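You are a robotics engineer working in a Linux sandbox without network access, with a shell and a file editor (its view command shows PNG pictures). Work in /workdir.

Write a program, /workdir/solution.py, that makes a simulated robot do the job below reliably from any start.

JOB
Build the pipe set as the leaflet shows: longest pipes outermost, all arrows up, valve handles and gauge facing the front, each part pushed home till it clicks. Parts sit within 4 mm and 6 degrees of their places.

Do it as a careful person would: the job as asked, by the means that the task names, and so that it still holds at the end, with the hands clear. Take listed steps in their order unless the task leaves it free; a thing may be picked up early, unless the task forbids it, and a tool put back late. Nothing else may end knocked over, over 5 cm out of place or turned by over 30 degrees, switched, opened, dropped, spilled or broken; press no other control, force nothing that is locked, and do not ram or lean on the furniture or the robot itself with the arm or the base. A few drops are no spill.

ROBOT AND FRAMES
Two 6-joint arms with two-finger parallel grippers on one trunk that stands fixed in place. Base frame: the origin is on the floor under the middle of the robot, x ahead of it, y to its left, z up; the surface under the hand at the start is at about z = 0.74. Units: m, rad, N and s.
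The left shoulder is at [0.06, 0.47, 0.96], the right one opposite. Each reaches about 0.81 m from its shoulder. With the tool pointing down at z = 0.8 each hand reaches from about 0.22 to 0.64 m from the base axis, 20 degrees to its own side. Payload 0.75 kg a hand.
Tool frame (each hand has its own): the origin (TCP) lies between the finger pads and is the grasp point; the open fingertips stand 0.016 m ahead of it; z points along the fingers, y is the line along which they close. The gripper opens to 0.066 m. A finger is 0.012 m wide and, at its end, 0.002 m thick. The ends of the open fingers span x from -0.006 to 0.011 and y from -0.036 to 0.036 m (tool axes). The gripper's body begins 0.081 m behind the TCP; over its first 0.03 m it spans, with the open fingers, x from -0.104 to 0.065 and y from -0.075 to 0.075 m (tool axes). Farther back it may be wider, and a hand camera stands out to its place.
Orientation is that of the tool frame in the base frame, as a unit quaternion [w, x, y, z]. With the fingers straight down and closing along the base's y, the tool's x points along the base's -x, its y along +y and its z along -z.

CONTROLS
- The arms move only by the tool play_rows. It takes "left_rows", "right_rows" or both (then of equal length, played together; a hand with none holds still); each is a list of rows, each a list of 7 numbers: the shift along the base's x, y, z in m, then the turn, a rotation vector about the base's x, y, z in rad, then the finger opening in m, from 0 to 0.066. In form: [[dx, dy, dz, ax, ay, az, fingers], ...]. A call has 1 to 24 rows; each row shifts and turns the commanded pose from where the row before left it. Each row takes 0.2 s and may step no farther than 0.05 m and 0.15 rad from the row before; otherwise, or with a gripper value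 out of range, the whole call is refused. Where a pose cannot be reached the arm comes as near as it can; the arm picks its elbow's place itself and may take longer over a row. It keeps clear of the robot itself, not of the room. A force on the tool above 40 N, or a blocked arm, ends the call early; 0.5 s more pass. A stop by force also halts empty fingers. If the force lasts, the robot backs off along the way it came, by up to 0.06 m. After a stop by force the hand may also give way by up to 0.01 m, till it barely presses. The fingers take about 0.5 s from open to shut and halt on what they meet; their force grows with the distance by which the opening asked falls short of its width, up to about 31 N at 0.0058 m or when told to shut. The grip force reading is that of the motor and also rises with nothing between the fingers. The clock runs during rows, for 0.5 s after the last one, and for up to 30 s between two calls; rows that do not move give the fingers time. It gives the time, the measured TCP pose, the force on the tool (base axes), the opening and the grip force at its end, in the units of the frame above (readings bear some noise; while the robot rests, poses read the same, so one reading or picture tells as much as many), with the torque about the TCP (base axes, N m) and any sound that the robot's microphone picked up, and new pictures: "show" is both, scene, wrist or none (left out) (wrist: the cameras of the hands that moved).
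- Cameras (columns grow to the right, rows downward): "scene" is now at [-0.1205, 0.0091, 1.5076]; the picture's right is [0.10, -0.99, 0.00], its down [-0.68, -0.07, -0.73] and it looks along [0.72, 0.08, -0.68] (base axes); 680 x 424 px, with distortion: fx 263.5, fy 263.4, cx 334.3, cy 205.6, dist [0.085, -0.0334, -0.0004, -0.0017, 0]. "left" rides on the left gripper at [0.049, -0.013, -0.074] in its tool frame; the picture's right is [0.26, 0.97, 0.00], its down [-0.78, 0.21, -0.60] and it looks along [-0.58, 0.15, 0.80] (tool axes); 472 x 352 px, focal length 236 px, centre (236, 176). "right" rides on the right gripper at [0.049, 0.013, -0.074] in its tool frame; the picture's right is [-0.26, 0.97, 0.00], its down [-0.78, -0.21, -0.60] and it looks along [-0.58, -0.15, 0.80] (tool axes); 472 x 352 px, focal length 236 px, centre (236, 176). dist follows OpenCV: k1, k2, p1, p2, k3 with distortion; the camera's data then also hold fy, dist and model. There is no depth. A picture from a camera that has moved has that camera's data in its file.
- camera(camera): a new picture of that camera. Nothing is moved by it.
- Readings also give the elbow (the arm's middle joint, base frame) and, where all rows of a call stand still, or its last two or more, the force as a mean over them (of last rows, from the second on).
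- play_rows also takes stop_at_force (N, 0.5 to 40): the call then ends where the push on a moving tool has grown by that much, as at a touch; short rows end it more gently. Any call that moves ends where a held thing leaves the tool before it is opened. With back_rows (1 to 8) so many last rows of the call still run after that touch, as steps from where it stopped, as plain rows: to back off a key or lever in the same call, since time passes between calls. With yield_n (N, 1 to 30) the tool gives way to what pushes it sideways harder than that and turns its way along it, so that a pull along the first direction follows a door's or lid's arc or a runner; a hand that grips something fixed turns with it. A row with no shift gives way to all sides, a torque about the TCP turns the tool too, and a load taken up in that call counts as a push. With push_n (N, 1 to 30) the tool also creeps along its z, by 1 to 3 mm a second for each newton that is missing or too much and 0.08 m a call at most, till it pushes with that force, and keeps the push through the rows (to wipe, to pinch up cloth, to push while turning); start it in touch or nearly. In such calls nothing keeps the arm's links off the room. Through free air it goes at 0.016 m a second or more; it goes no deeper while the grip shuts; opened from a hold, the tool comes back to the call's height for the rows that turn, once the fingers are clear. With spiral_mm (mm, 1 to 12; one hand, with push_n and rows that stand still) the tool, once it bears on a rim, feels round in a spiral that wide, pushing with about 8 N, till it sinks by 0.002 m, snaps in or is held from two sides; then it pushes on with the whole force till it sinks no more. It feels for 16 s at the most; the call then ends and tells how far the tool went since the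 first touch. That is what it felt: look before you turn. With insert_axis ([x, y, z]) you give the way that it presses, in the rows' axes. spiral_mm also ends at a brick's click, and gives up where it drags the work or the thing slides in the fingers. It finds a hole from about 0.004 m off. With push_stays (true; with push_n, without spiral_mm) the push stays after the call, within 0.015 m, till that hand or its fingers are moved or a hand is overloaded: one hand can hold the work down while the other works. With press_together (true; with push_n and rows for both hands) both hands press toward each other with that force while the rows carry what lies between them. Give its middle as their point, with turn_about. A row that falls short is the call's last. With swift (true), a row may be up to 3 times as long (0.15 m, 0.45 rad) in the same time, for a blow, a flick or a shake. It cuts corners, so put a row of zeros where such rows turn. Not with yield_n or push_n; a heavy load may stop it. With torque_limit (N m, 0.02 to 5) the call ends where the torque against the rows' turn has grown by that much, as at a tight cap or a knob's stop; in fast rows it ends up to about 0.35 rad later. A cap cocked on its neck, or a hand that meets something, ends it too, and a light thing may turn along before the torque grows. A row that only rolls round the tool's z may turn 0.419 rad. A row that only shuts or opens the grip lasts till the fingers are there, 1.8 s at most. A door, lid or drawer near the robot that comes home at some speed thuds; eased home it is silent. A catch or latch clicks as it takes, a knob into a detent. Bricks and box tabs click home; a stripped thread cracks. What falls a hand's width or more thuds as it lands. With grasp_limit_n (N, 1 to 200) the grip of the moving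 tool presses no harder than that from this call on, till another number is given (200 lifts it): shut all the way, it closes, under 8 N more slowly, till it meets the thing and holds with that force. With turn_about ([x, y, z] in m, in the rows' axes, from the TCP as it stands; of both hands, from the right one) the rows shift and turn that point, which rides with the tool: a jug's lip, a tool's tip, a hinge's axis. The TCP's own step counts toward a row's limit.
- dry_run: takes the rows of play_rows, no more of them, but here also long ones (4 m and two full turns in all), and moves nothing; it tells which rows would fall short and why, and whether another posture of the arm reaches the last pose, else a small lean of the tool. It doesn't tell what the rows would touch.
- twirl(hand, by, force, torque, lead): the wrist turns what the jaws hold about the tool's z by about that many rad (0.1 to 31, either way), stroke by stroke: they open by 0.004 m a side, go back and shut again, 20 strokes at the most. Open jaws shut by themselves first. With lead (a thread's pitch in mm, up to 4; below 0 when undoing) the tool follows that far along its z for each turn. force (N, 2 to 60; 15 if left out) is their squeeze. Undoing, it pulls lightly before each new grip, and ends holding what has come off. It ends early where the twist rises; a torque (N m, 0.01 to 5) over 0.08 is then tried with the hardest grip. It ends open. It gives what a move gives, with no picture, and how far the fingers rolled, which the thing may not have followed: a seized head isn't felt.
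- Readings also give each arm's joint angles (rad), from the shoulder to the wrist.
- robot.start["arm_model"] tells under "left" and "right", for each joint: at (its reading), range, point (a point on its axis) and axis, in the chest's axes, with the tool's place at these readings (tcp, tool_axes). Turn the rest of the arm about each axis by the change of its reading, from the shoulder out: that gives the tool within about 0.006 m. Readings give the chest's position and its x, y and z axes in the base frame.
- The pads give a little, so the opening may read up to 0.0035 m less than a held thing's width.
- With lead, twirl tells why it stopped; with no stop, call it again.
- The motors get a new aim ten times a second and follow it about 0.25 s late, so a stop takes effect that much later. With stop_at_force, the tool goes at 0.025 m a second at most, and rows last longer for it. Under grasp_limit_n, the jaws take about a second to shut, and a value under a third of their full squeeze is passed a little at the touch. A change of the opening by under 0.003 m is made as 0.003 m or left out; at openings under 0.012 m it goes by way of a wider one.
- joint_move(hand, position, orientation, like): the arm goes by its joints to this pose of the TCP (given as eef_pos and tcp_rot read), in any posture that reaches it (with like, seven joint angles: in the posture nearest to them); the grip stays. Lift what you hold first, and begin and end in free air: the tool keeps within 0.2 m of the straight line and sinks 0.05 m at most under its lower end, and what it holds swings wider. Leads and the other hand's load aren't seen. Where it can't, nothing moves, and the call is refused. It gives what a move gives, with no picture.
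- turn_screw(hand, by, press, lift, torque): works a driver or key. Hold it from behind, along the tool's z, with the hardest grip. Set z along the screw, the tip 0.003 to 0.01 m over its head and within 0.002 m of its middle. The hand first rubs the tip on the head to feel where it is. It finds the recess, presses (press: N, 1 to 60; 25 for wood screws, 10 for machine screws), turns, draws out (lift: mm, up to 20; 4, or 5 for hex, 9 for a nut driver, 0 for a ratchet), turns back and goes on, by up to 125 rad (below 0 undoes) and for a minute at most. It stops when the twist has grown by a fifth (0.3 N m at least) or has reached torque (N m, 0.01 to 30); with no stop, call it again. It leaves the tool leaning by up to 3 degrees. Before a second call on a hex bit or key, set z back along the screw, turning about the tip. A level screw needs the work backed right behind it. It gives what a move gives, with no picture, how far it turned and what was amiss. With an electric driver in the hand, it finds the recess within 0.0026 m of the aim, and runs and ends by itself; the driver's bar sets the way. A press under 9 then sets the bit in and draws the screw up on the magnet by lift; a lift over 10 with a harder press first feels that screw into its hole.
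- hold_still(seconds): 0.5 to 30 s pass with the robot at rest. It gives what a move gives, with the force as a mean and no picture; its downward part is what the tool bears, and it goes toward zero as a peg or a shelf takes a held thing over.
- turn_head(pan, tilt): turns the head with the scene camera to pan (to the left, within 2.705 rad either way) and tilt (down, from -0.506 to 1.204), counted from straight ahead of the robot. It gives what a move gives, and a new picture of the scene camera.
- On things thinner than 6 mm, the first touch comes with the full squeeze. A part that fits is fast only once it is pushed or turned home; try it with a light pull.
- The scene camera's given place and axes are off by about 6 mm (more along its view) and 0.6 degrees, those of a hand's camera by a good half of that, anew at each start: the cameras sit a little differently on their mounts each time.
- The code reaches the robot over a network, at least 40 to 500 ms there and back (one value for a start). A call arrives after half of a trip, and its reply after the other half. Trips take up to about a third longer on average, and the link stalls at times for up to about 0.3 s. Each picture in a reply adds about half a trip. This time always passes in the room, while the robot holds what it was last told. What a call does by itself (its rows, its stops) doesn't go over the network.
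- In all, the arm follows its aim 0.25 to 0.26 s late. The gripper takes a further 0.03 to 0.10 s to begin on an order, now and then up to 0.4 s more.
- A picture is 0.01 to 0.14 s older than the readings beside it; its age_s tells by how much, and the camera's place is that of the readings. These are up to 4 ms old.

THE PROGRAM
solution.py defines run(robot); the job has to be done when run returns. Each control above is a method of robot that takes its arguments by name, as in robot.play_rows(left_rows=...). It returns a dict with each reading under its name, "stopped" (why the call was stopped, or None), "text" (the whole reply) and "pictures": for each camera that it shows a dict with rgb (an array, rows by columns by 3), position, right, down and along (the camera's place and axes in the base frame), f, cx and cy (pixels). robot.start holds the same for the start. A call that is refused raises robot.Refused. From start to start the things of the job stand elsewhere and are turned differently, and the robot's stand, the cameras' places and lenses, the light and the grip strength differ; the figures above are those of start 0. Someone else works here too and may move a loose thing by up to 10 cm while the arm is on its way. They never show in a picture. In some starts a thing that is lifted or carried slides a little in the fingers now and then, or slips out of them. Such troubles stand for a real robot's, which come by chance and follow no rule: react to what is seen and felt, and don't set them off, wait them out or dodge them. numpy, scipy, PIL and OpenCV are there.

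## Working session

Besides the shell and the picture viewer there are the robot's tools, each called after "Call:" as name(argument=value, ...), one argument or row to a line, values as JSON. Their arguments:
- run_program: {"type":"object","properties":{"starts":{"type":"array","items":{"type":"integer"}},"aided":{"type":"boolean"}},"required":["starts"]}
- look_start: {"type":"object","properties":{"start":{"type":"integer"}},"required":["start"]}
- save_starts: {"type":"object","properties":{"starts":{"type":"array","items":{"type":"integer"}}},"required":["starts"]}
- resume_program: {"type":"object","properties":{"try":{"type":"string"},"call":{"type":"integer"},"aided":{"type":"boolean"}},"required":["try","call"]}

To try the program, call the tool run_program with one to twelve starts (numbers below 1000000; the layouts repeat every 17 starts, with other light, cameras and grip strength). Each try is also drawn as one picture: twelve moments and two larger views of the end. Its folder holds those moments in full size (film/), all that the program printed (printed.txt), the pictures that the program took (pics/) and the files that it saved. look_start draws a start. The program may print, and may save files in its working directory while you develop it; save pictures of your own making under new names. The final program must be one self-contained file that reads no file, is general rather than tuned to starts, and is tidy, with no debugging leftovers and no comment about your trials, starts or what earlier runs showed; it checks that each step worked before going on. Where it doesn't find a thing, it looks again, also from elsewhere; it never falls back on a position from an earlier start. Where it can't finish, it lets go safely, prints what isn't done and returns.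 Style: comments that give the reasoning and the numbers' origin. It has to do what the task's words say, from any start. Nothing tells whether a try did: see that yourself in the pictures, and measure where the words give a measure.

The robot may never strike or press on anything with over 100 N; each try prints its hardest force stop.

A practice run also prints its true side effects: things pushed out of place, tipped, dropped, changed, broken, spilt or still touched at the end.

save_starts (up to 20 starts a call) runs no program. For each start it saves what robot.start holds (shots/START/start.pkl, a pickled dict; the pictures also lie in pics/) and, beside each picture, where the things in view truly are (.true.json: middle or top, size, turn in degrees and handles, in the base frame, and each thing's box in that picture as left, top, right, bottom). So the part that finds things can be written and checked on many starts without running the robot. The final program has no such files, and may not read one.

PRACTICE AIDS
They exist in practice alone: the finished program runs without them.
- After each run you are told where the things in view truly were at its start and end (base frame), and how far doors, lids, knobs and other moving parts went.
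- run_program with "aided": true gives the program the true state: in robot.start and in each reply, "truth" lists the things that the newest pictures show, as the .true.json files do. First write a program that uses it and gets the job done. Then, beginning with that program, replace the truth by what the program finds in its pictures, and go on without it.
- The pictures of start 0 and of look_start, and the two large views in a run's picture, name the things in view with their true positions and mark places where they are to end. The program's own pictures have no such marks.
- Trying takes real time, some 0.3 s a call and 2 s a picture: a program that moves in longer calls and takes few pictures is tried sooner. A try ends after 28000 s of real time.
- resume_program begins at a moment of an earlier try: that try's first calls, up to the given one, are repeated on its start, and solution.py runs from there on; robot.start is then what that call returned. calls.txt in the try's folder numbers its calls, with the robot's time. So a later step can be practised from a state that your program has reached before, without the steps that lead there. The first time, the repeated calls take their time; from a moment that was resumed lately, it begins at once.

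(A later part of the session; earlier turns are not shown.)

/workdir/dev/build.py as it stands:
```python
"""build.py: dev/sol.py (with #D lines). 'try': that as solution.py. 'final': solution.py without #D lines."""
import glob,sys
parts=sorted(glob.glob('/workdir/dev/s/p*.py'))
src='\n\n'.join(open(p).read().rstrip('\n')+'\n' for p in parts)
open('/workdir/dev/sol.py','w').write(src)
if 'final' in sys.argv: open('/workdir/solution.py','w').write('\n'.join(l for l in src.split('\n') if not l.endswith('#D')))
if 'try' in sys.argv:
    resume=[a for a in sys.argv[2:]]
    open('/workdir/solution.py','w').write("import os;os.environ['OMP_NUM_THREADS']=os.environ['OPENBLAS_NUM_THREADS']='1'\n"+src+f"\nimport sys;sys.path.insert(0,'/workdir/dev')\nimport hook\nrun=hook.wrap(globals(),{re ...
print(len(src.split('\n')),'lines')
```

```bash
cd /workdir/dev; cat s/p4_views.py s/p5_fit.py
```

```text
# ----------------------------------------------------------------------------------------------
# Pictures of the hand cameras, and the calibration of both arms from them.
# ----------------------------------------------------------------------------------------------

TABLE_Z = 0.74
LINK = [rod((0, 0, -20), (0, 0, 320), 30, ROBOT)]
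# How far off the joint readings, then the camera's place and axes on the hand, are expected to be.
ARM_ERRORS = np.r_[np.array([2, 1, 1, 5, 2, 2]) * DEG, np.array([4, 2, 4]) * MM, [0.005] * 3]


# The looks of each material, from pictures in various light: log red / green, log blue / green and
# log brightness; then their spread in saturation, hue and brightness.
LOOKS = np.array([(0, 0, 0, 0.035, 0.028, 0.3), (0.25, -0.335, 4.55, 0.055, 0.028, 0.3),
                  (-0.005, 0.02, 5.05, 0.028, 0.024, 0.3), (0.49, -0.42, 4.25, 0.14, 0.06, 0.38),
                  (0.9, -0.045, 4.45, 0.2, 0.05, 0.3), (-0.31, 0.52, 4.5, 0.15, 0.06, 0.3),
                  (0.19, -0.76, 4.4, 0.17, 0.06, 0.45), (-0.04, 0.055, 4.5, 0.025, 0.022, 0.25),
                  (0, 0, 3.0, 0.25, 0.25, 0.35), (0, 0, 3.75, 0.03, 0.03, 0.22)])


class Palette:
    """Tells materials by their colour in one camera.

    The fingers are a neutral black and always in view, so they show the cast of the light. The
    table's colour is whatever most of the table shows.
    """

    def __init__(self):
        self.fingers, self.tables = [], []

    def features(self, colour):
        colour = colour * (32 / np.mean(self.fingers, 0)).astype(np.float32)
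        red, green, blue = np.moveaxis(np.log(colour + 12), -1, 0)
        return np.stack([red - green, blue - green, np.log(colour.mean(-1) + 12)], -1)

    def learn(self, view):
        colour, rays = view.blocks(8).reshape(-1, 3), view.rays(view.grid(8).reshape(-1, 2))
        which = cast(view.eye, rays, view.robot)[2]
        fingers = colour[(which == 0) | (which == 1)]
        self.fingers.append(fingers[fingers.sum(1) <= np.median(fingers.sum(1))].mean(0))
        spot = view.eye + rays * (TABLE_Z - view.eye[2]) / np.minimum(rays[:, 2:], -1e-3)
        self.tables.append(colour[(which < 0) & (abs(spot[:, 0] - 0.42) < 0.15) & (abs(spot[:, 1]) < 0.55)])
        table = self.features(np.vstack(self.tables[:12]))
        for _ in range(3):
            off = norm(table[:, :2] - np.median(table[:, :2], 0))
            table = table[off <= np.quantile(off, 0.65)]
        self.looks = LOOKS.astype(np.float32)
        self.looks[TABLE, :3] = np.median(table, 0)

    def likeness(self, colour):
        """For each colour, the chance of each material; the last is anything else."""
        a, b, light = np.moveaxis(self.features(colour)[..., None, :] - self.looks[:, :3], -1, 0)
        hue, spreads = np.arctan2(self.looks[:, 1], self.looks[:, 0]), self.looks[:, 3:].T
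        far = (((a * np.cos(hue) + b * np.sin(hue)) / spreads[0]) ** 2
               + ((b * np.cos(hue) - a * np.sin(hue)) / spreads[1]) ** 2 + (light / spreads[2]) ** 2)
        chance = np.insert((1 + far / 7) ** -5 / spreads.prod(0), OTHER, 4, -1)  # a bell with long tails
        return chance / chance.sum(-1, keepdims=True)


def robot_solids(side, q, width):
    """An arm as (solids, pose) pairs, for casting rays."""
    joints, _, T = chain(side, q)
    links = [(LINK, pose(joints[k], along(joints[k + 1] - joints[k]))) for k in (1, 2)]
    return [(FINGERS[0], T @ pose(-Y * width / 2)), (FINGERS[1], T @ pose(Y * width / 2)), (HAND_SOLIDS, T), *links]


class View:
    """A picture, with how both arms stood when it was taken."""

    def __init__(self, picture, arm, other):
        self.rgb, self.f = picture["rgb"], picture["f"]
        self.size = np.array(self.rgb.shape[1::-1])
        self.middle = np.array([picture["cx"], picture["cy"]]) - 0.5  # pixel centres at whole numbers
        self.arm, self.stood = arm, {a: (a.reading, a.width) for a in (arm, other)}
        self.shift = np.zeros(6)  # what its own hand is off by beyond that, about the camera
        self.place()
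        arm.palette.learn(self)

    def place(self):
        """Work out the poses of the camera and the arms from their errors as they are known now."""
        q = {arm: reading + arm.errors[:6] for arm, (reading, _) in self.stood.items()}
        self.tools = {arm: tool_pose(arm.side, q[arm]) for arm in q}
        off = moved(np.eye(4), self.shift, apply(self.tools[self.arm], self.arm.camera()[:3, 3]))
        self.robot = [(solids, off @ T if arm is self.arm else T)
                      for arm in q for solids, T in robot_solids(arm.side, q[arm], self.stood[arm][1])]
        tool = self.tools[self.arm] = off @ self.tools[self.arm]
        self.T = tool @ self.arm.camera()  # finer than the picture's own data, which are rounded to 1 mm
        # How the camera shifts and turns with each of its arm's errors.
        self.response = np.hstack([jacobian(self.arm.side, q[self.arm], self.eye), np.kron(np.eye(2), tool[:3, :3])])

    @property
    def eye(self):
        return self.T[:3, 3]

    def project(self, points):
        """Pixels of points; those behind the camera fall far outside the picture."""
        p = (points - self.eye) @ self.T[:3, :3]
        return np.where(p[..., 2:] > 0.02, p[..., :2] / np.maximum(p[..., 2:], 0.02) * self.f + self.middle, -999)

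    def rays(self, pixels):
        return unit(np.insert((pixels - self.middle) / self.f, 2, 1, -1)) @ self.T[:3, :3].T

    def inside(self, pixels, margin=0):
        return ((pixels >= margin) & (pixels <= self.size - 1 - margin)).all(-1)

    def grid(self, step):
        """The middles of square blocks of that many pixels, by row and column."""
        return np.stack(np.meshgrid(*(np.arange(n // step) for n in self.size)), -1) * step + (step - 1) / 2

    def blocks(self, step):
        """The mean colour of those blocks."""
        return cv2.resize(self.rgb, tuple(self.size // step), interpolation=cv2.INTER_AREA).astype(np.float32)

    def robot_mask(self):
        """The pixels that show the robot, with a margin."""
        pixels = self.grid(4)
        hit = cast(self.eye, self.rays(pixels.reshape(-1, 2)), self.robot)[2] >= 0
        wide = cv2.dilate(hit.reshape(pixels.shape[:2]).astype(np.uint8), np.ones((3, 3)))
        return cv2.resize(wide, tuple(self.size), interpolation=cv2.INTER_NEAREST) > 0


def matched_rays(views):
    """Rows: the numbers of two views, and the rays (camera axes) in which both see one feature."""
    sift, features, rows = cv2.SIFT_create(contrastThreshold=0.02, enable_precise_upscale=True), [], []
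    for view in views:
        grey = cv2.cvtColor(view.rgb, cv2.COLOR_RGB2GRAY)
        spots, looks = sift.detectAndCompute(grey, (~view.robot_mask()).astype(np.uint8))
        looks = np.ones((0, 128)) if looks is None else looks
        rays = np.insert((np.reshape([s.pt for s in spots], (-1, 2)) - view.middle) / view.f, 2, 1, 1)
        features.append((rays, unit(np.sqrt(looks))))
    for a, b in itertools.combinations([k for k, (rays, _) in enumerate(features) if len(rays) > 12], 2):
        alike = features[a][1] @ features[b][1].T
        best, gap = alike.argmax(1), 1 - np.partition(alike, -2, 1)[:, -2:]
        sure = (gap[:, 1] < 0.64 * gap[:, 0]) & (alike.argmax(0)[best] == np.arange(len(best)))
        A, B = features[a][0][sure], features[b][0][best[sure]]
        if len(A) >= 12:
            good = cv2.findEssentialMat(A[:, :2], B[:, :2], np.eye(3), cv2.RANSAC, 0.99, 1 / views[a].f, 200)[1]
            if good is not None and good.sum() >= max(12, 0.3 * len(A)):
                rows.append(np.c_[np.tile([a, b], (len(A), 1)), A, B][good[:, 0] > 0])
    if not rows:
        raise Trouble("the pictures have nothing in common")
    return np.vstack(rows)


def calibrate(arms, views):
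    """Find the arms' errors for which the rays to the same feature meet.

    Returns the information matrix of the errors, in units of ARM_ERRORS.
    """
    rows = matched_rays(views)
    a, b = rows[:, :2].T.astype(int)
    _, pair, count = np.unique(a * len(views) + b, return_inverse=True, return_counts=True)
    noise = 0.3 * np.sqrt(1 + count[pair] / 6)  # pixels; the matches of one pair share their errors
    for scale in (20, 10, 5, 3, 2, 1, 0.7, 0.7, 0.7):
        T, response = np.array([v.T for v in views]), np.array([error_response(arms, v) for v in views])
        A, B = (T[a, :3, :3] @ rows[:, 2:5, None])[..., 0], (T[b, :3, :3] @ rows[:, 5:, None])[..., 0]
        base = T[b, :3, 3] - T[a, :3, 3]
        across, by_a, by_b = np.cross(A, B), np.cross(B, base), np.cross(base, A)
        per_pixel = np.hypot(*(norm((g[:, None] @ T[k, :3, :2])[:, 0]) for g, k in ((by_a, a), (by_b, b)))) / views[0].f
        miss = (base * across).sum(1) / per_pixel
        # The scale of the base line drops out of a miss in pixels, hence the term along it.
        by_base = across - unit(base) * (unit(base) * across).sum(1)[:, None]
        J = (np.c_[-by_base, np.cross(A, by_a)][:, None] @ response[a]
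             + np.c_[by_base, np.cross(B, by_b)][:, None] @ response[b])[:, 0] / per_pixel[:, None]
        weight = 1 / (noise * max(1, scale / 2)) ** 2 / (1 + (miss / scale) ** 2)
        known = (J.T * weight) @ J + np.eye(24)
        so_far = np.concatenate([arm.errors / ARM_ERRORS for arm in arms])
        correct(arms, views, -np.linalg.solve(known, J.T @ (weight * miss) + so_far))
    return known


def error_response(arms, view):
    """How a camera moves with the errors of both arms, in units of ARM_ERRORS."""
    return np.hstack([view.response * ARM_ERRORS * (arm is view.arm) for arm in arms])


def correct(arms, views, change):
    for arm, part in zip(arms, change.reshape(2, 12)):
        arm.errors = arm.errors + part * ARM_ERRORS
    for view in views:
        view.place()
# ----------------------------------------------------------------------------------------------
# Things, and fitting their poses to the edges in pictures.
# ----------------------------------------------------------------------------------------------

@dataclass(eq=False)
class Thing:
    name: str
    shape: Shape
    key: int = WOOD           # the colour by which it is looked for
    front: bool = False       # whether its turn about its own z matters
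    flat: bool = False        # whether it always lies flat on the table
    local: np.ndarray = None  # the pose in the parent's frame; None while it is not known
    parent: object = None     # the arm that holds it or the thing that it sits in; None: the base
    clues: np.ndarray = None  # what pictures have told so far of which way round it is

    @property
    def middle(self):
        return self.shape.centre if self.shape else 0.4 * X

    def frame(self, view=None):
        """The parent's pose, now or when that picture was taken."""
        if isinstance(self.parent, Arm):
            return view.tools[self.parent] if view else self.parent.T
        return self.parent.pose(view) if self.parent else np.eye(4)

    def pose(self, view=None):
        return self.frame(view) @ self.local

    def centre(self, view=None):
        return apply(self.pose(view), self.middle)

    def lineage(self):
        return [self] + (self.parent.lineage() if isinstance(self.parent, Thing) else [])

    def attach(self, parent, T=None):
        """Give it another parent, where it is or at the pose T."""
        T = self.pose() if T is None else T
        self.parent = parent
        self.local = inv(self.frame()) @ T


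def outline(view, wanted, scene, gap=3):
    """Where the edges of the wanted things should show, about gap pixels apart.

    Gives their points, pixels and normals in the picture, the materials behind and before the
    normals, and the index of their thing in wanted. The rest of the scene may hide them.
    """
    found = [np.zeros((0, 7))]
    for k, thing in enumerate(wanted):
        T, centre = thing.pose(view), thing.centre(view)
        step = gap * norm(centre - view.eye) / view.f
        if angle_between(centre - view.eye, view.T[:3, 2]) < 0.9 + thing.shape.radius / norm(centre - view.eye):
            points, tangents = map(np.vstack, zip(*(s.edges(apply(inv(T), view.eye), step) for s in thing.shape.solids)))
            found.append(np.c_[apply(T, points), tangents @ T[:3, :3].T, np.full(len(points), k)])
    found = np.vstack(found)
    found = found[view.inside(view.project(found[:, :3]), 3)]
    points, owner, pixels = found[:, :3], found[:, 6].astype(int), view.project(found[:, :3])
    normals = unit(view.project(points + 1e-4 * found[:, 3:6]) - pixels) @ [[0, 1], [-1, 0]]
    # Two rays to each side tell whether this is an edge between two fields of some width.
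    solids = [(t.shape.solids, t.pose(view)) for t in [*wanted, *(t for t in scene if t not in wanted)]]
    beside = np.concatenate([pixels + shift * normals for shift in (-0.2, 0.2, -1.2, 1.2)])
    hits = [x.reshape(4, -1) for x in cast(view.eye, view.rays(beside), solids + view.robot)]
    flip = hits[0][1] < hits[0][0]
    normals[flip] *= -1
    depth, material, which = (np.where(flip, x[[1, 0, 3, 2]], x) for x in hits)
    distance, drop = norm(points - view.eye), depth[1] - depth[0]
    good = ((abs(depth[0] - distance) < 2 * MM + 0.012 * distance) & ((material[0] != material[1]) | (drop > 6 * MM))
            & ((which[0] == owner) | (which[1] == owner) & (drop < 2 * MM)) & (material[:2] == material[2:]).all(0))
    return points[good], pixels[good], normals[good], material[0, good], material[1, good], owner[good]


def edges_near(view, pixels, normals, inner, outer, reach):
    """The three best edges along each normal: how far off each is, and how well it suits (0 to 1)."""
    steps = np.arange(-reach - 2, reach + 7)
    at, image = pixels[:, None] + steps[:, None] * normals[:, None], view.rgb.astype(np.float32)
    tangents = normals[:, None, ::-1] * [1, -1]
    left, mid, right = (cv2.remap(image, (at + k * tangents).astype(np.float32), None, cv2.INTER_LINEAR,
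                                  borderMode=cv2.BORDER_REPLICATE) for k in (-1, 0, 1))
    colour = (left + mid + right) / 3
    slope, aslant = norm(colour[:, 2:] - colour[:, :-2]), norm(left - right)[:, 2:-6]
    before, here, after = slope[:, :-6], slope[:, 1:-5], slope[:, 2:-4]
    offset = steps[2:-6] + 0.5 * (before - after) / np.minimum(before - 2 * here + after, -1e-3)
    strength = np.maximum(here - aslant, 0) ** 2 * ((here > before) & (here >= after))
    faint = 2 + 0.1 * colour[:, 2:-6].mean(-1)  # contrast counts in proportion to the brightness
    # The colours should go over from the one material to the other.
    seen = view.arm.palette.likeness(colour)
    inside, outside = (np.take_along_axis(seen, material[:, None, None], 2)[..., 0] for material in (inner, outer))
    wall = (outer[:, None] == TABLE) * seen[:, -3:, [WHITE, GREY, OTHER]].sum(2).mean(1, keepdims=True)
    lead = (inside * (1 - wall * inside[:, -3:].mean(1, keepdims=True)) - outside)[:, :-4]
    change = np.clip((lead[:, :-4] + lead[:, 1:-3] - lead[:, 3:-1] - lead[:, 4:]) / 3, 0, 1)
    # That tells nothing of white before a white wall. There the outline is the edge beyond which all is calm.
    stir = np.maximum.accumulate(slope[:, ::-1], 1)[:, ::-1][:, 4:-2]
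    change = np.maximum(change, 0.8 * wall * np.exp(-(stir / (0.5 * faint + 0.12 * here)) ** 2))
    suits = strength / (strength + faint ** 2) * np.where(inner[:, None] == outer[:, None], 0.15, 0.04 + change)
    best = np.argsort(-suits, 1)[:, :3]
    return np.take_along_axis(offset, best, 1), np.take_along_axis(suits, best, 1)


def leave(shift, turn):
    """How far off a pose may be, in mm and degrees: one number for all axes, or one for each."""
    return np.r_[np.ones(3) * shift * MM, np.ones(3) * turn * DEG]


VIEW_SLACK = leave(0.5, 0.1)  # what is left of a camera's error after calibration


def fit(views, free, scene, reach=8, slack=None, known=None):
    """Move the free things ({thing: leave, in the parent's axes}) till their edges match the views.

    Each camera may shift a little; one that is given a slack of its own ({view: leave}) stays
    shifted. Given what is known of the arms' errors, those are corrected as well, and known is
    updated. Returns for each thing that moves the number of edge points that were found where
    they should be, and the number that should show.
    """
    wanted, arms = [t for t in scene if any(a in free for a in t.lineage())], sorted(views[0].stood, key=lambda a: a.side)
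    first = {t: 6 * k for k, t in enumerate(free)}
    own, errors = 6 * len(free), 24 * (known is not None)
    total, tally, slack = np.zeros(own + errors), {}, slack or {}
    for reach in (reach, 4) if reach > 4 else (reach,):
        seen = []
        for view in views:
            points, pixels, normals, inner, outer, owner = outline(view, wanted, scene)
            if not len(points):
                continue
            # How far an edge moves along its normal when its point moves.
            p = (points - view.eye) @ view.T[:3, :3]
            pull = np.c_[normals, -(normals * p[:, :2]).sum(1) / p[:, 2]] * view.f / p[:, 2:] @ view.T[:3, :3].T
            camera = -np.c_[pull, np.cross(points - view.eye, pull)]
            camera[np.array([t.parent is view.arm for t in wanted])[owner]] = 0  # what it holds moves with it
            J = np.zeros((len(points), own + errors))
            for k, thing in enumerate(wanted):
                for mover in (a for a in thing.lineage() if a in free):
                    i, R = owner == k, mover.frame(view)[:3, :3]
                    J[i, first[mover]:first[mover] + 6] = np.c_[
                        pull[i] @ R, np.cross(points[i] - mover.centre(view), pull[i]) @ R] * free[mover]
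            if errors:
                J[:, own:] = camera @ error_response(arms, view)
            seen.append((view, slack.get(view, VIEW_SLACK), J, camera, owner, inner != outer,
                         *edges_near(view, pixels, normals, inner, outer, reach)))
        prior = np.eye(own + errors)
        if errors:
            prior[own:, own:] = known
        step, shifts, tally = np.zeros(own + errors), np.zeros((len(seen), 6)), np.zeros((len(wanted), 2))
        for blur in [*np.geomspace(reach / 1.5, 0.7, 9), 0.7, 0.7]:
            H, g, backs = prior.copy(), -prior @ total, []
            tally[:] = 0
            for (view, scale, J, camera, owner, clear, offset, suits), shift in zip(seen, shifts):
                C = camera * scale
                miss = offset - (J @ step + C @ shift)[:, None]
                share = suits * np.exp(-0.5 * (miss / blur) ** 2)
                share /= share.sum(1, keepdims=True) + 0.06
                # Neighbouring points err alike, so each counts as if it were good to two blurs only.
                weight, target = share.sum(1) / (2 * blur) ** 2, (share * offset).sum(1) / (2 * blur) ** 2
                # The camera's own shift is eliminated here and worked out again below.
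                loose, link = np.linalg.inv((C.T * weight) @ C + np.eye(6)), (C.T * weight) @ J
                drag = C.T @ target - view.shift * scale / (scale ** 2 + 1e-12)
                H += (J.T * weight) @ J - link.T @ loose @ link
                g += J.T @ target - link.T @ loose @ drag
                backs.append((loose, link, drag))
                np.add.at(tally, owner, np.c_[share.sum(1) * clear, clear])
            step = np.linalg.solve(H, g)
            shifts = [loose @ (drag - link @ step) for loose, link, drag in backs]
        total += step
        for (view, scale, *_), shift in zip(seen, shifts):
            if view in slack:
                view.shift = view.shift + shift * scale
                view.place()
        for thing, k in first.items():
            thing.local = moved(thing.local, step[k:k + 6] * free[thing], apply(thing.local, thing.middle))
        if errors:
            correct(arms, views, step[own:])
    if errors:
        known[:] = np.linalg.inv(np.linalg.inv(H)[own:, own:])
    return dict(zip(wanted, tally))
```

```bash
cd /workdir/dev; cat s/p6_find.py; cat hook.py
```

```text
# ----------------------------------------------------------------------------------------------
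# Finding things. A guess at a pose is rated by how much better the colours in the pictures are
# explained with the thing there than without it.
# ----------------------------------------------------------------------------------------------

# How often a material (row) looks like another (column): tapes and labels bear white signs, white
# turns grey in the shade, and a bore shows the material of its wall.
LOOKS_LIKE = np.eye(OTHER + 1, dtype=np.float32) + 0.02
LOOKS_LIKE[[RED, BLUE, WHITE, GREY, COPPER], [WHITE, WHITE, GREY, WHITE, WOOD]] = 0.15
LOOKS_LIKE[[GREY, WHITE, YELLOW], ROBOT] = 0.15, 0.06, 0.1
LOOKS_LIKE[BORE, TABLE + 1:] = 0.5


class Evidence:
    """Pictures at half size, with the depth and the fitness of the known scene in each pixel."""

    def __init__(self, views, table, scene):
        self.views, self.table = views, table
        self.seen, self.fitness, self.depth, self.shown = [], [], [], []
        for view in views:
            likeness = view.arm.palette.likeness(view.blocks(2))
            fitness = np.log(likeness @ LOOKS_LIKE.T)
            rays = view.rays(view.grid(2))
            depth = (table.local[:3, 3] - view.eye) @ table.local[:3, 2] / np.minimum(rays @ table.local[:3, 2], -1e-3)
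            depth[view.robot_mask()[::2, ::2]] = 0
            # Walls, the floor and the leaflet make wide fields that are not table; nothing there needs explaining.
            seen = likeness.argmax(-1).astype(np.uint8)
            wide = (int(0.04 * view.f / max(view.eye[2] - TABLE_Z - 0.1, 0.06)),) * 2
            strange, bare = (cv2.blur((m & (depth > 0)).astype(np.float32), wide)
                             for m in (~np.isin(seen, (TABLE, WOOD)), seen == TABLE))
            backdrop = cv2.dilate(((strange > 0.7) & (bare < 0.04)).astype(np.uint8), np.ones(wide)) > 0
            fitness[..., OTHER] = fitness[..., TABLE:OTHER].max(-1)
            self.seen.append(seen)
            self.fitness.append(fitness.astype(np.float16))
            self.depth.append(depth.astype(np.float32))
            self.shown.append(np.where(backdrop, OTHER, TABLE).astype(np.uint8))
        for thing in scene:
            self.add(thing)

    def add(self, thing):
        for view, depth, shown in zip(self.views, self.depth, self.shown):
            T = thing.pose(view)
            corners = view.project(apply(T, thing.shape.points[::7])) / 2
            (left, top), (right, bottom) = np.clip([corners.min(0) - 3, corners.max(0) + 4], 0, 999).astype(int)
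            window = np.s_[top:bottom, left:right]
            rays = view.rays(view.grid(2)[window])
            far, material, _ = cast(view.eye, rays.reshape(-1, 3), [(thing.shape.solids, T)])
            nearer = far.reshape(rays.shape[:2]) < np.minimum(depth[window], 5)
            depth[window][nearer], shown[window][nearer] = far[nearer.ravel()], material[nearer.ravel()]

    def look_up(self, k, points):
        """Row and column of points in picture k, and whether nothing known hides them there."""
        view = self.views[k]
        pixels = view.project(points)
        column, row = np.moveaxis(np.clip((pixels + 0.5) // 2, 0, view.size // 2 - 1).astype(int), -1, 0)
        return (row, column), view.inside(pixels) & (norm(points - view.eye) < self.depth[k][row, column] + 2 * MM)

    def spots(self, colours, radius):
        """Places where the pictures agree on those colours and no known thing has them."""
        odd = [np.isin(seen, colours) & (depth > 0) & (shown != OTHER)
               & (cv2.dilate(np.isin(shown, colours).astype(np.uint8), np.ones((5, 5))) == 0)
               for seen, depth, shown in zip(self.seen, self.depth, self.shown)]
        heights, points = TABLE_Z + np.arange(0, 0.13, 0.005), []
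        for view, mask in zip(self.views, odd):
            pixels = view.grid(2)[cv2.medianBlur(mask.astype(np.uint8), 3) > 0]
            rays = view.rays(pixels[RNG.permutation(thinned(np.c_[pixels, 0 * pixels[:, 0]], radius / 3e-3))[:150]])
            points.append(view.eye + rays[:, None] * ((heights - view.eye[2]) / np.minimum(rays[:, 2:], -1e-3))[..., None])
        points = np.vstack(points)
        votes = -9.0 * ((abs(points[..., 0] - 0.42) > 0.35) | (abs(points[..., 1]) > 0.64))
        for k, mask in enumerate(odd):
            at, visible = self.look_up(k, points)
            votes += visible * (mask[at] - 2 * (self.seen[k][at] == TABLE) - ((self.seen[k][at] == WOOD) & (WOOD not in colours)))
        good = votes.max(1) >= 2
        points, votes, spots = points[good, votes.argmax(1)[good]], votes.max(1)[good], []
        near, free = norm(points[:, None] - points) < radius, np.ones(len(points), bool)
        while free.any() and len(spots) < 16:
            group = near[((near @ (votes * free)) * free).argmax()] & free
            spots.append(np.average(points[group], 0, votes[group]))
            free &= ~group & (norm(points - spots[-1]) > 1.3 * radius)
        return spots

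    def best_views(self, spot):
        """The nearest pictures that show the spot and what is around it."""
        around = spot + 0.02 * np.vstack([X, Y, -X, -Y, Z, 0.3 * Z])
        worth = np.array([self.look_up(k, around)[1].mean() / norm(spot - v.eye) for k, v in enumerate(self.views)])
        return np.argsort(-worth)[:np.clip(np.count_nonzero(worth), 1, 7)]

    def rate(self, shape, poses, pictures, count=100):
        """The gain for each pose, summed over the shape's surface in mm^2, in a typical picture."""
        some = np.linspace(0, len(shape.points) - 1, count).astype(int)
        points, materials = apply(poses, shape.points[some]), shape.materials[some]
        normals, gain = shape.normals[some] @ np.swapaxes(poses[:, :3, :3], 1, 2), 0
        for k in pictures:
            at, visible = self.look_up(k, points)
            facing = np.maximum((unit(self.views[k].eye - points) * normals).sum(-1), 0) * visible
            gain += (facing * (self.fitness[k][(*at, materials)] - self.fitness[k][(*at, self.shown[k][at])])).sum(1)
        lowest = apply(inv(self.table.local), points.reshape(-1, 3))[:, 2].reshape(-1, count).min(1)
        likely = np.interp(lowest, np.array([-15, -5, 18, 26]) * MM, [0.3, 1, 1, 0.5])
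        return gain * likely / (len(pictures) + 1) / count * shape.area

    def climb(self, thing, T, pictures):
        """Improve a guess by random steps that get smaller."""
        freedom = leave([30, 30, 0], [0, 0, 15]) if thing.flat else leave(4, 7)
        for size in np.geomspace(1, 0.15, 12 if thing.flat else 6):
            steps = np.vstack([np.zeros(6), RNG.normal(size=(40, 6)) * freedom * size])
            poses = moved(T, steps, apply(T, thing.shape.centre))
            T = poses[self.rate(thing.shape, poses, pictures, 300 if thing.flat else 100).argmax()]
        return T

    def guesses(self, thing, colours, spots):
        """The best poses that put a piece of the thing in those colours on one of the spots, with their pictures."""
        shape, found = thing.shape, []
        keys = shape.points[np.isin(shape.materials, colours)]
        keys = np.array([k.mean(0) for k in np.array_split(keys[keys[:, 2].argsort()], 1 + 2 * (len(colours) > 1))])
        turns = spin(2, spread(2 * np.pi, 15 * DEG))
        rolls = turns[::3] if thing.front else np.eye(3)[None]
        lying = (turns[:, None] @ spin(0, np.pi / 2) @ rolls).reshape(-1, 3, 3)
        for R in (turns[:12], turns[12:]) if thing.flat else (rolls, lying):
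            rated = []
            for spot, pictures in spots:
                poses = np.vstack([pose(spot - R @ key, R) for key in keys])
                if thing.flat:
                    poses[:, 2, 3] = 0
                    poses = self.table.local @ poses
                gains = self.rate(shape, poses, pictures)
                rated.append((gains.max(), poses[gains.argmax()], pictures))
            found += sorted(rated, key=lambda guess: -guess[0])[:4]
        return [(thing, self.climb(thing, T, pictures), pictures) for _, T, pictures in found]


PLAIN = 0.05  # blank faces measure up to 0.03, printed ones 0.07 or more


def busyness(view, thing, local, scene):
    """How much the brightness changes along the thing's z where its signs should be, if at that pose.

    Gives the weighted sum and the sum of the weights.
    """
    T = thing.frame(view) @ local
    points = apply(T, thing.shape.signs)
    near = cast(view.eye, unit(points - view.eye), [(thing.shape.solids, T)] + view.robot
                + [(t.shape.solids, t.pose(view)) for t in scene if t is not thing])[0]
    facing = (unit(view.eye - points) * (thing.shape.sign_normals @ T[:3, :3].T)).sum(1)
    good = (abs(near - norm(points - view.eye)) < MM) & (facing > 0.4) & view.inside(view.project(points), 3)
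    if good.sum() < 4:
        return 0, 0
    above, below = (cv2.remap(view.rgb.astype(np.float32), view.project(points[None, good] + step * T[:3, 2])
                              .astype(np.float32), None, cv2.INTER_LINEAR)[0].sum(1) for step in (MM, -MM))
    weight = (0.2 * facing / near)[good] ** 4
    return abs(above - below) / (above + below + 30) @ weight, weight.sum()


def agreement(view, thing, poses, scene):
    """How well the colours round a thing are explained, pixel by pixel, with it at each of the poses."""
    radius = 1.1 * thing.shape.radius * view.f / norm(thing.centre(view) - view.eye)
    step = np.ceil(radius / 40)
    around = np.mgrid[-radius:radius:step, -radius:radius:step].reshape(2, -1).T
    pixels = (view.project(thing.centre(view)) + around[norm(around) < radius]).round().astype(int)
    pixels = pixels[view.inside(pixels)]
    fitness = np.log(view.arm.palette.likeness(view.rgb[pixels[:, 1], pixels[:, 0]].astype(np.float32)) @ LOOKS_LIKE.T)
    rays = view.rays(pixels)
    depth, material, _ = cast(view.eye, rays, [(t.shape.solids, t.pose(view)) for t in scene if t is not thing] + view.robot)
    hits = [cast(view.eye, rays, [(thing.shape.solids, thing.frame(view) @ local)]) for local in poses]
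    shown = [np.where(far < depth, its, material) for far, its, _ in hits]
    return fitness[np.arange(len(rays)), shown].sum(1) * step ** 2


def turn_right_way(views, thing, scene):
    """Some parts have much the same outline both ways round; their arrows, dial or handle tell which it is."""
    if thing.shape.flip is None:
        return
    poses = [thing.local, thing.local @ thing.shape.flip]
    if thing.clues is None:
        # A dial that lies face down is not seen at all, and then the plain back has to tell.
        thing.clues = np.array([(0.5 * PLAIN, 0.5)] * 2)
    for view in views:
        if thing.shape.signs is None:
            thing.clues[:, 0] += agreement(view, thing, poses, scene)
        else:
            thing.clues += [busyness(view, thing, local, scene) for local in poses]
    worth = thing.clues[:, 0] / thing.clues[:, 1]
    if thing.shape.signs is not None:
        worth *= [1 + (T[2, 2] > 0.9) for T in thing.frame() @ poses]  # things seldom stand on their heads
    LOG('      way round', thing.name, (worth * 100 if thing.shape.signs is not None else worth[0] - worth[1]), 'FLIPPED' * int(worth[1] > worth[0]))  #D
    if worth[1] > worth[0]:
        thing.local, thing.clues = poses[1], thing.clues[::-1]


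def best_twin(views, thing, scene, reach=6):
    """Fit the thing as it is, as each of its twins and upright, and keep the best."""
    starts, tried = [thing.local @ twin for twin in (np.eye(4), *thing.shape.twins)], []
    ups = [np.sign(T[2, 2]) * (abs(T[2, 2]) > 0.55) for T in starts]  # what is not lying stands straight
    for T, up in [*zip(starts, ups)] + [(starts[0], 1)] * (1 not in ups):
        thing.local = moved(T, np.r_[0, 0, 0, turn_between(T[:3, 2], up * Z)], apply(T, thing.middle))
        freedom = leave([8, 8, 0], [0, 0, 3]) if thing.flat else leave(4, [1, 1, 10] if up else 8)
        # Where the pictures tell little, it should stay as it is, and sooner stand on its foot than on its head.
        tried.append((support(fit(views, {thing: freedom}, scene, reach)[thing]) + 0.04 * (not tried) + 0.1 * up, thing.local))
    thing.local = max(tried, key=lambda t: t[0])[1]


def support(tally):
    """The share of a thing's edges that were found; a few points alone don't count for much."""
    return tally[0] / (tally[1] + 12)


def find(views, table, scene, missing):
    """Look for the missing things, best guess first; each that is found explains its pixels."""
    evidence, found, refuted = Evidence(views, table, scene), [], {t: [np.zeros(3)] for t in missing}
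    # First the wooden things, then the parts by their key colours, then by any colour, as the key may be hidden.
    for flat, colours in ((True, ()),) * 2 + ((False, ()),) * 2 + ((False, (WHITE, COPPER, RED, BLUE, YELLOW, GREY)),) * 2:
        sought = {t: (colours or (t.key,), 0.09 if flat else 0.017) for t in missing if t.flat == flat and t not in found}
        spots = {kind: [(s, evidence.best_views(s)) for s in evidence.spots(*kind)] for kind in set(sought.values())}
        guesses = [guess for t, kind in sought.items() for guess in evidence.guesses(
            t, kind[0], [spot for spot in spots[kind] if (norm(refuted[t] - spot[0]) < 0.03).sum() < 3])]
        while guesses:
            gains = [evidence.rate(t.shape, T[None], pictures, 400)[0] / t.shape.area for t, T, pictures in guesses]
            best = np.argmax([g * t.shape.area for g, (t, _, _) in zip(gains, guesses)])
            thing, T, pictures = guesses.pop(best)
            if gains[best] < 0.06:
                continue
            thing.attach(table, T)
            known = [*scene, *found, thing]
            best_twin([views[k] for k in pictures], thing, known, 12 if flat else 6)
            share = support(fit(views, {thing: leave([4, 4, 0], [0, 0, 2]) if flat else leave(2, 2)}, known, 4)[thing])
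            # Things neither sink into the table nor hover; that tells long pipes from short ones in the stand.
            lowest = apply(thing.local, thing.shape.points)[:, 2].min()
            if share > (0.6 if flat else 0.48) and -8 * MM < lowest < (24 * MM if share < 0.7 or lowest < 45 * MM else 1):
                found.append(thing)
                thing.clues = None
                turn_right_way(views, thing, known)
                evidence.add(thing)
                guesses = [guess for guess in guesses if guess[0] is not thing]
            else:
                LOG('      reject', thing.name, thing.centre() / MM, gains[best], share, lowest / MM) if share > .42 else 0  #D
                refuted[thing].append(thing.centre())
                thing.local = None
"""Development only: recording, checkpoints and resuming."""
import pickle,time,io,sys,os,traceback,zlib
import numpy as np
MODES=['']
class Rec:
    def __init__(s,robot,n0=0):
        s._r=robot;s.start=robot.start;s.Refused=robot.Refused;s.n=n0;s.t=0;s.truth={};s.f=open('log.bin','wb');s.put('start',{},robot.start)
    def put(s,n,k,r):
        for t in r.get('truth') or []: s.truth.setdefault(t['name'],[]).append((s.n,t))
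        s.t=r.get('time_s',s.t);pickle.dump((s.n,n,k,r),s.f);s.f.flush()
    def __getattr__(s,n):
        f=getattr(s._r,n)
        def g(**k):
            s.n+=1;r=f(**k);s.put(n,k,r);return r
        return g
def readlog(d):
    out=[];f=open(d+'/log.bin','rb')
    try:
        while True: out.append(pickle.load(f))
    except (EOFError,pickle.UnpicklingError): return out
def dump(w,G,name):
    idx=lambda p:None if p is None else 'table' if p is w.table else p.side if p in w.arms else w.things.index(p)
    S=dict(things=[(t.local,idx(t.parent),t.clues) for t in w.things],table=w.table.local,rng=G['RNG'].bit_generator.state,
        w={k:v for k,v in vars(w).items() if k not in('robot','arms','things','table','board','parts','cleared')},cleared=[(idx(a),idx(b)) for a,b in w.cleared],
        arms=[{k:(idx(v) if k=='held' else vars(v) if k=='palette' else v) for k,v in vars(a).items()} for a in w.arms])
    pickle.dump(S,open(name,'wb'))
def restore(w,G,name):
    S=pickle.load(open(name,'rb'))
    obj=lambda i:None if i is None else w.table if i=='table' else w.arms[i=='right'] if isinstance(i,str) else w.things[i]
    for t,(l,p,c) in zip(w.things,S['things']): t.local,t.parent,t.clues=l,obj(p),c
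    w.table.local=S['table'];G['RNG'].bit_generator.state=S['rng'];vars(w).update(S['w']);w.cleared=[(obj(a),obj(b)) for a,b in S.get('cleared',[])]
    for a,d in zip(w.arms,S['arms']):
        for k,v in d.items():
            if k=='palette': vars(a.palette).update(v)
            else: setattr(a,k,obj(v) if k=='held' else v)
def go_on(w):
    if not (getattr(w,'sorted',0) or getattr(w,'ready',0)): w.persist(w.begin);w.persist(w.place_board);w.sort_out()
    for p in w.parts:
        if p.parent is not p.base: w.persist(w.advance,p)
def wrap(G,resume):
    so=G['Fitter'].sort_out
    def sort_out(w): so(w);w.sorted=1
    G['Fitter'].sort_out=sort_out
    run0=G['run'];F=G['Fitter'];np.set_printoptions(precision=1,suppress=True,linewidth=200)
    def run(robot):
        n0=int(resume[1]) if resume else 0
        if resume: robot.start=dict(robot.start,pictures=readlog('/workdir/runs/'+resume[0])[0][3]['pictures'] if 0 else pickle.load(open(f'/workdir/runs/{resume[0]}/first.pkl','rb')))
        pickle.dump(robot.start['pictures'],open('first.pkl','wb'))
        R=Rec(robot,n0);t0=time.time()
        out=open('log.txt','w');np.set_printoptions(legacy='1.25')
        G['LOG']=lambda *a:print(f'{R.n:4d} {R.t:4.0f}s',*[round(x,2) if isinstance(x,float) else x for x in a],flush=True,file=out)
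        G['CHECK']=lambda w:dump(w,G,f'ck{R.n}.pkl')
        if resume: F.build=lambda w:(restore(w,G,f'/workdir/runs/{resume[0]}/ck{n0}.pkl'),go_on(w))
        mode=MODES[int(abs(robot.start['left_eef_pos'][0])*1e4)%len(MODES)];print('MODE',mode) if mode else 0
        if mode=='press':
            push=F.push
            F.push=lambda w,arm,home,point:True if arm.held and arm.held.crown is not None else push(w,arm,home,point)
        if mode=='drop':
            follow=F.follow;rng=np.random.default_rng(int(abs(robot.start['left_eef_pos'][1])*1e4))
            def f(w,paths):
                for arm,path in paths.items():
                    if arm.held and not arm.held.flat and len(path)>14 and arm.way_out is None and rng.uniform()<0.15:
                        follow(w,{arm:path[:max(3,int(len(path)*rng.uniform(0,.8)))]});G['LOG']('FORCED DROP',arm.held.name,arm.held.centre()*1e3);print('FORCED DROP',arm.held.name)
                        w.note(R.play_rows(**{arm.side+'_rows':[[0]*6+[min(.066,arm.width+.012)]]*2+[[0]*7]*3}));w.play({arm:arm.rest(1)})
                follow(w,paths)
            F.follow=f
        try: run0(R)
        finally: print('END calls',R.n,'sim',round(R.t),'cpu',round(time.process_time()),'real',round(time.time()-t0),'MB',__import__('resource').getrusage(0).ru_maxrss//1000)
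    return run
```

```bash
cd /workdir/dev; python3 build.py try; cat endchk.py; cat lg.sh; df -h /workdir | tail -1; ls /workdir/runs | tail -30
```

```text
2507 lines
"""last truth of every thing in aided runs: tilt, and the largest tilt ever seen"""
import hook,glob,sys
for d in sorted(sum((glob.glob('/workdir/runs/'+g) for g in sys.argv[1].split(',')),[])):
    last={};mx=0;keys=set()
    for x in hook.readlog(d):
        ts=x[3].get('truth') or []
        for t in ts:
            k=t['name']+(('%d'%(t['centre'][1]*25)) if 'cover' in t['name'] else '')
            if 'cover' not in t['name'] or abs(t['centre'][2]-.817)<.002: last[k]=t
            mx=max(mx,t.get('tilt',0));keys|=set(t)
    print(d[-2:],'max tilt',mx,[(k,t['tilt']) for k,t in last.items() if t.get('tilt',0)>3], 'link' , [ (t['centre'][2],t['yaw']-last['riser board']['yaw']) for k,t in last.items() if 'link' in k])
print(keys)
#!/bin/bash
# lg.sh run from to [regex]
awk -v a=$2 -v b=$3 '$1>=a && $1<=b' /workdir/runs/$1/log.txt | grep -E "${4:-.}" | sed 's/np.float64//g;s/array//g;s/  */ /g;s/COLLET COVER ON THE/COVER/;s/collet cover on the/cover/' | cut -c1-${W:-170}
/dev/vda        252G   13G   69G  15% /
020_start39
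020_start40
020_start49
021_start35
022_start50
022_start52
023_start53
023_start54
023_start55
023_start56
023_start57
023_start58
023_start59
023_start60
023_start61
023_start62
023_start63
023_start64
024_start65
024_start66
024_start67
024_start68
024_start69
024_start71
024_start72
024_start75
024_start77
024_start79
024_start80
024_start81
```

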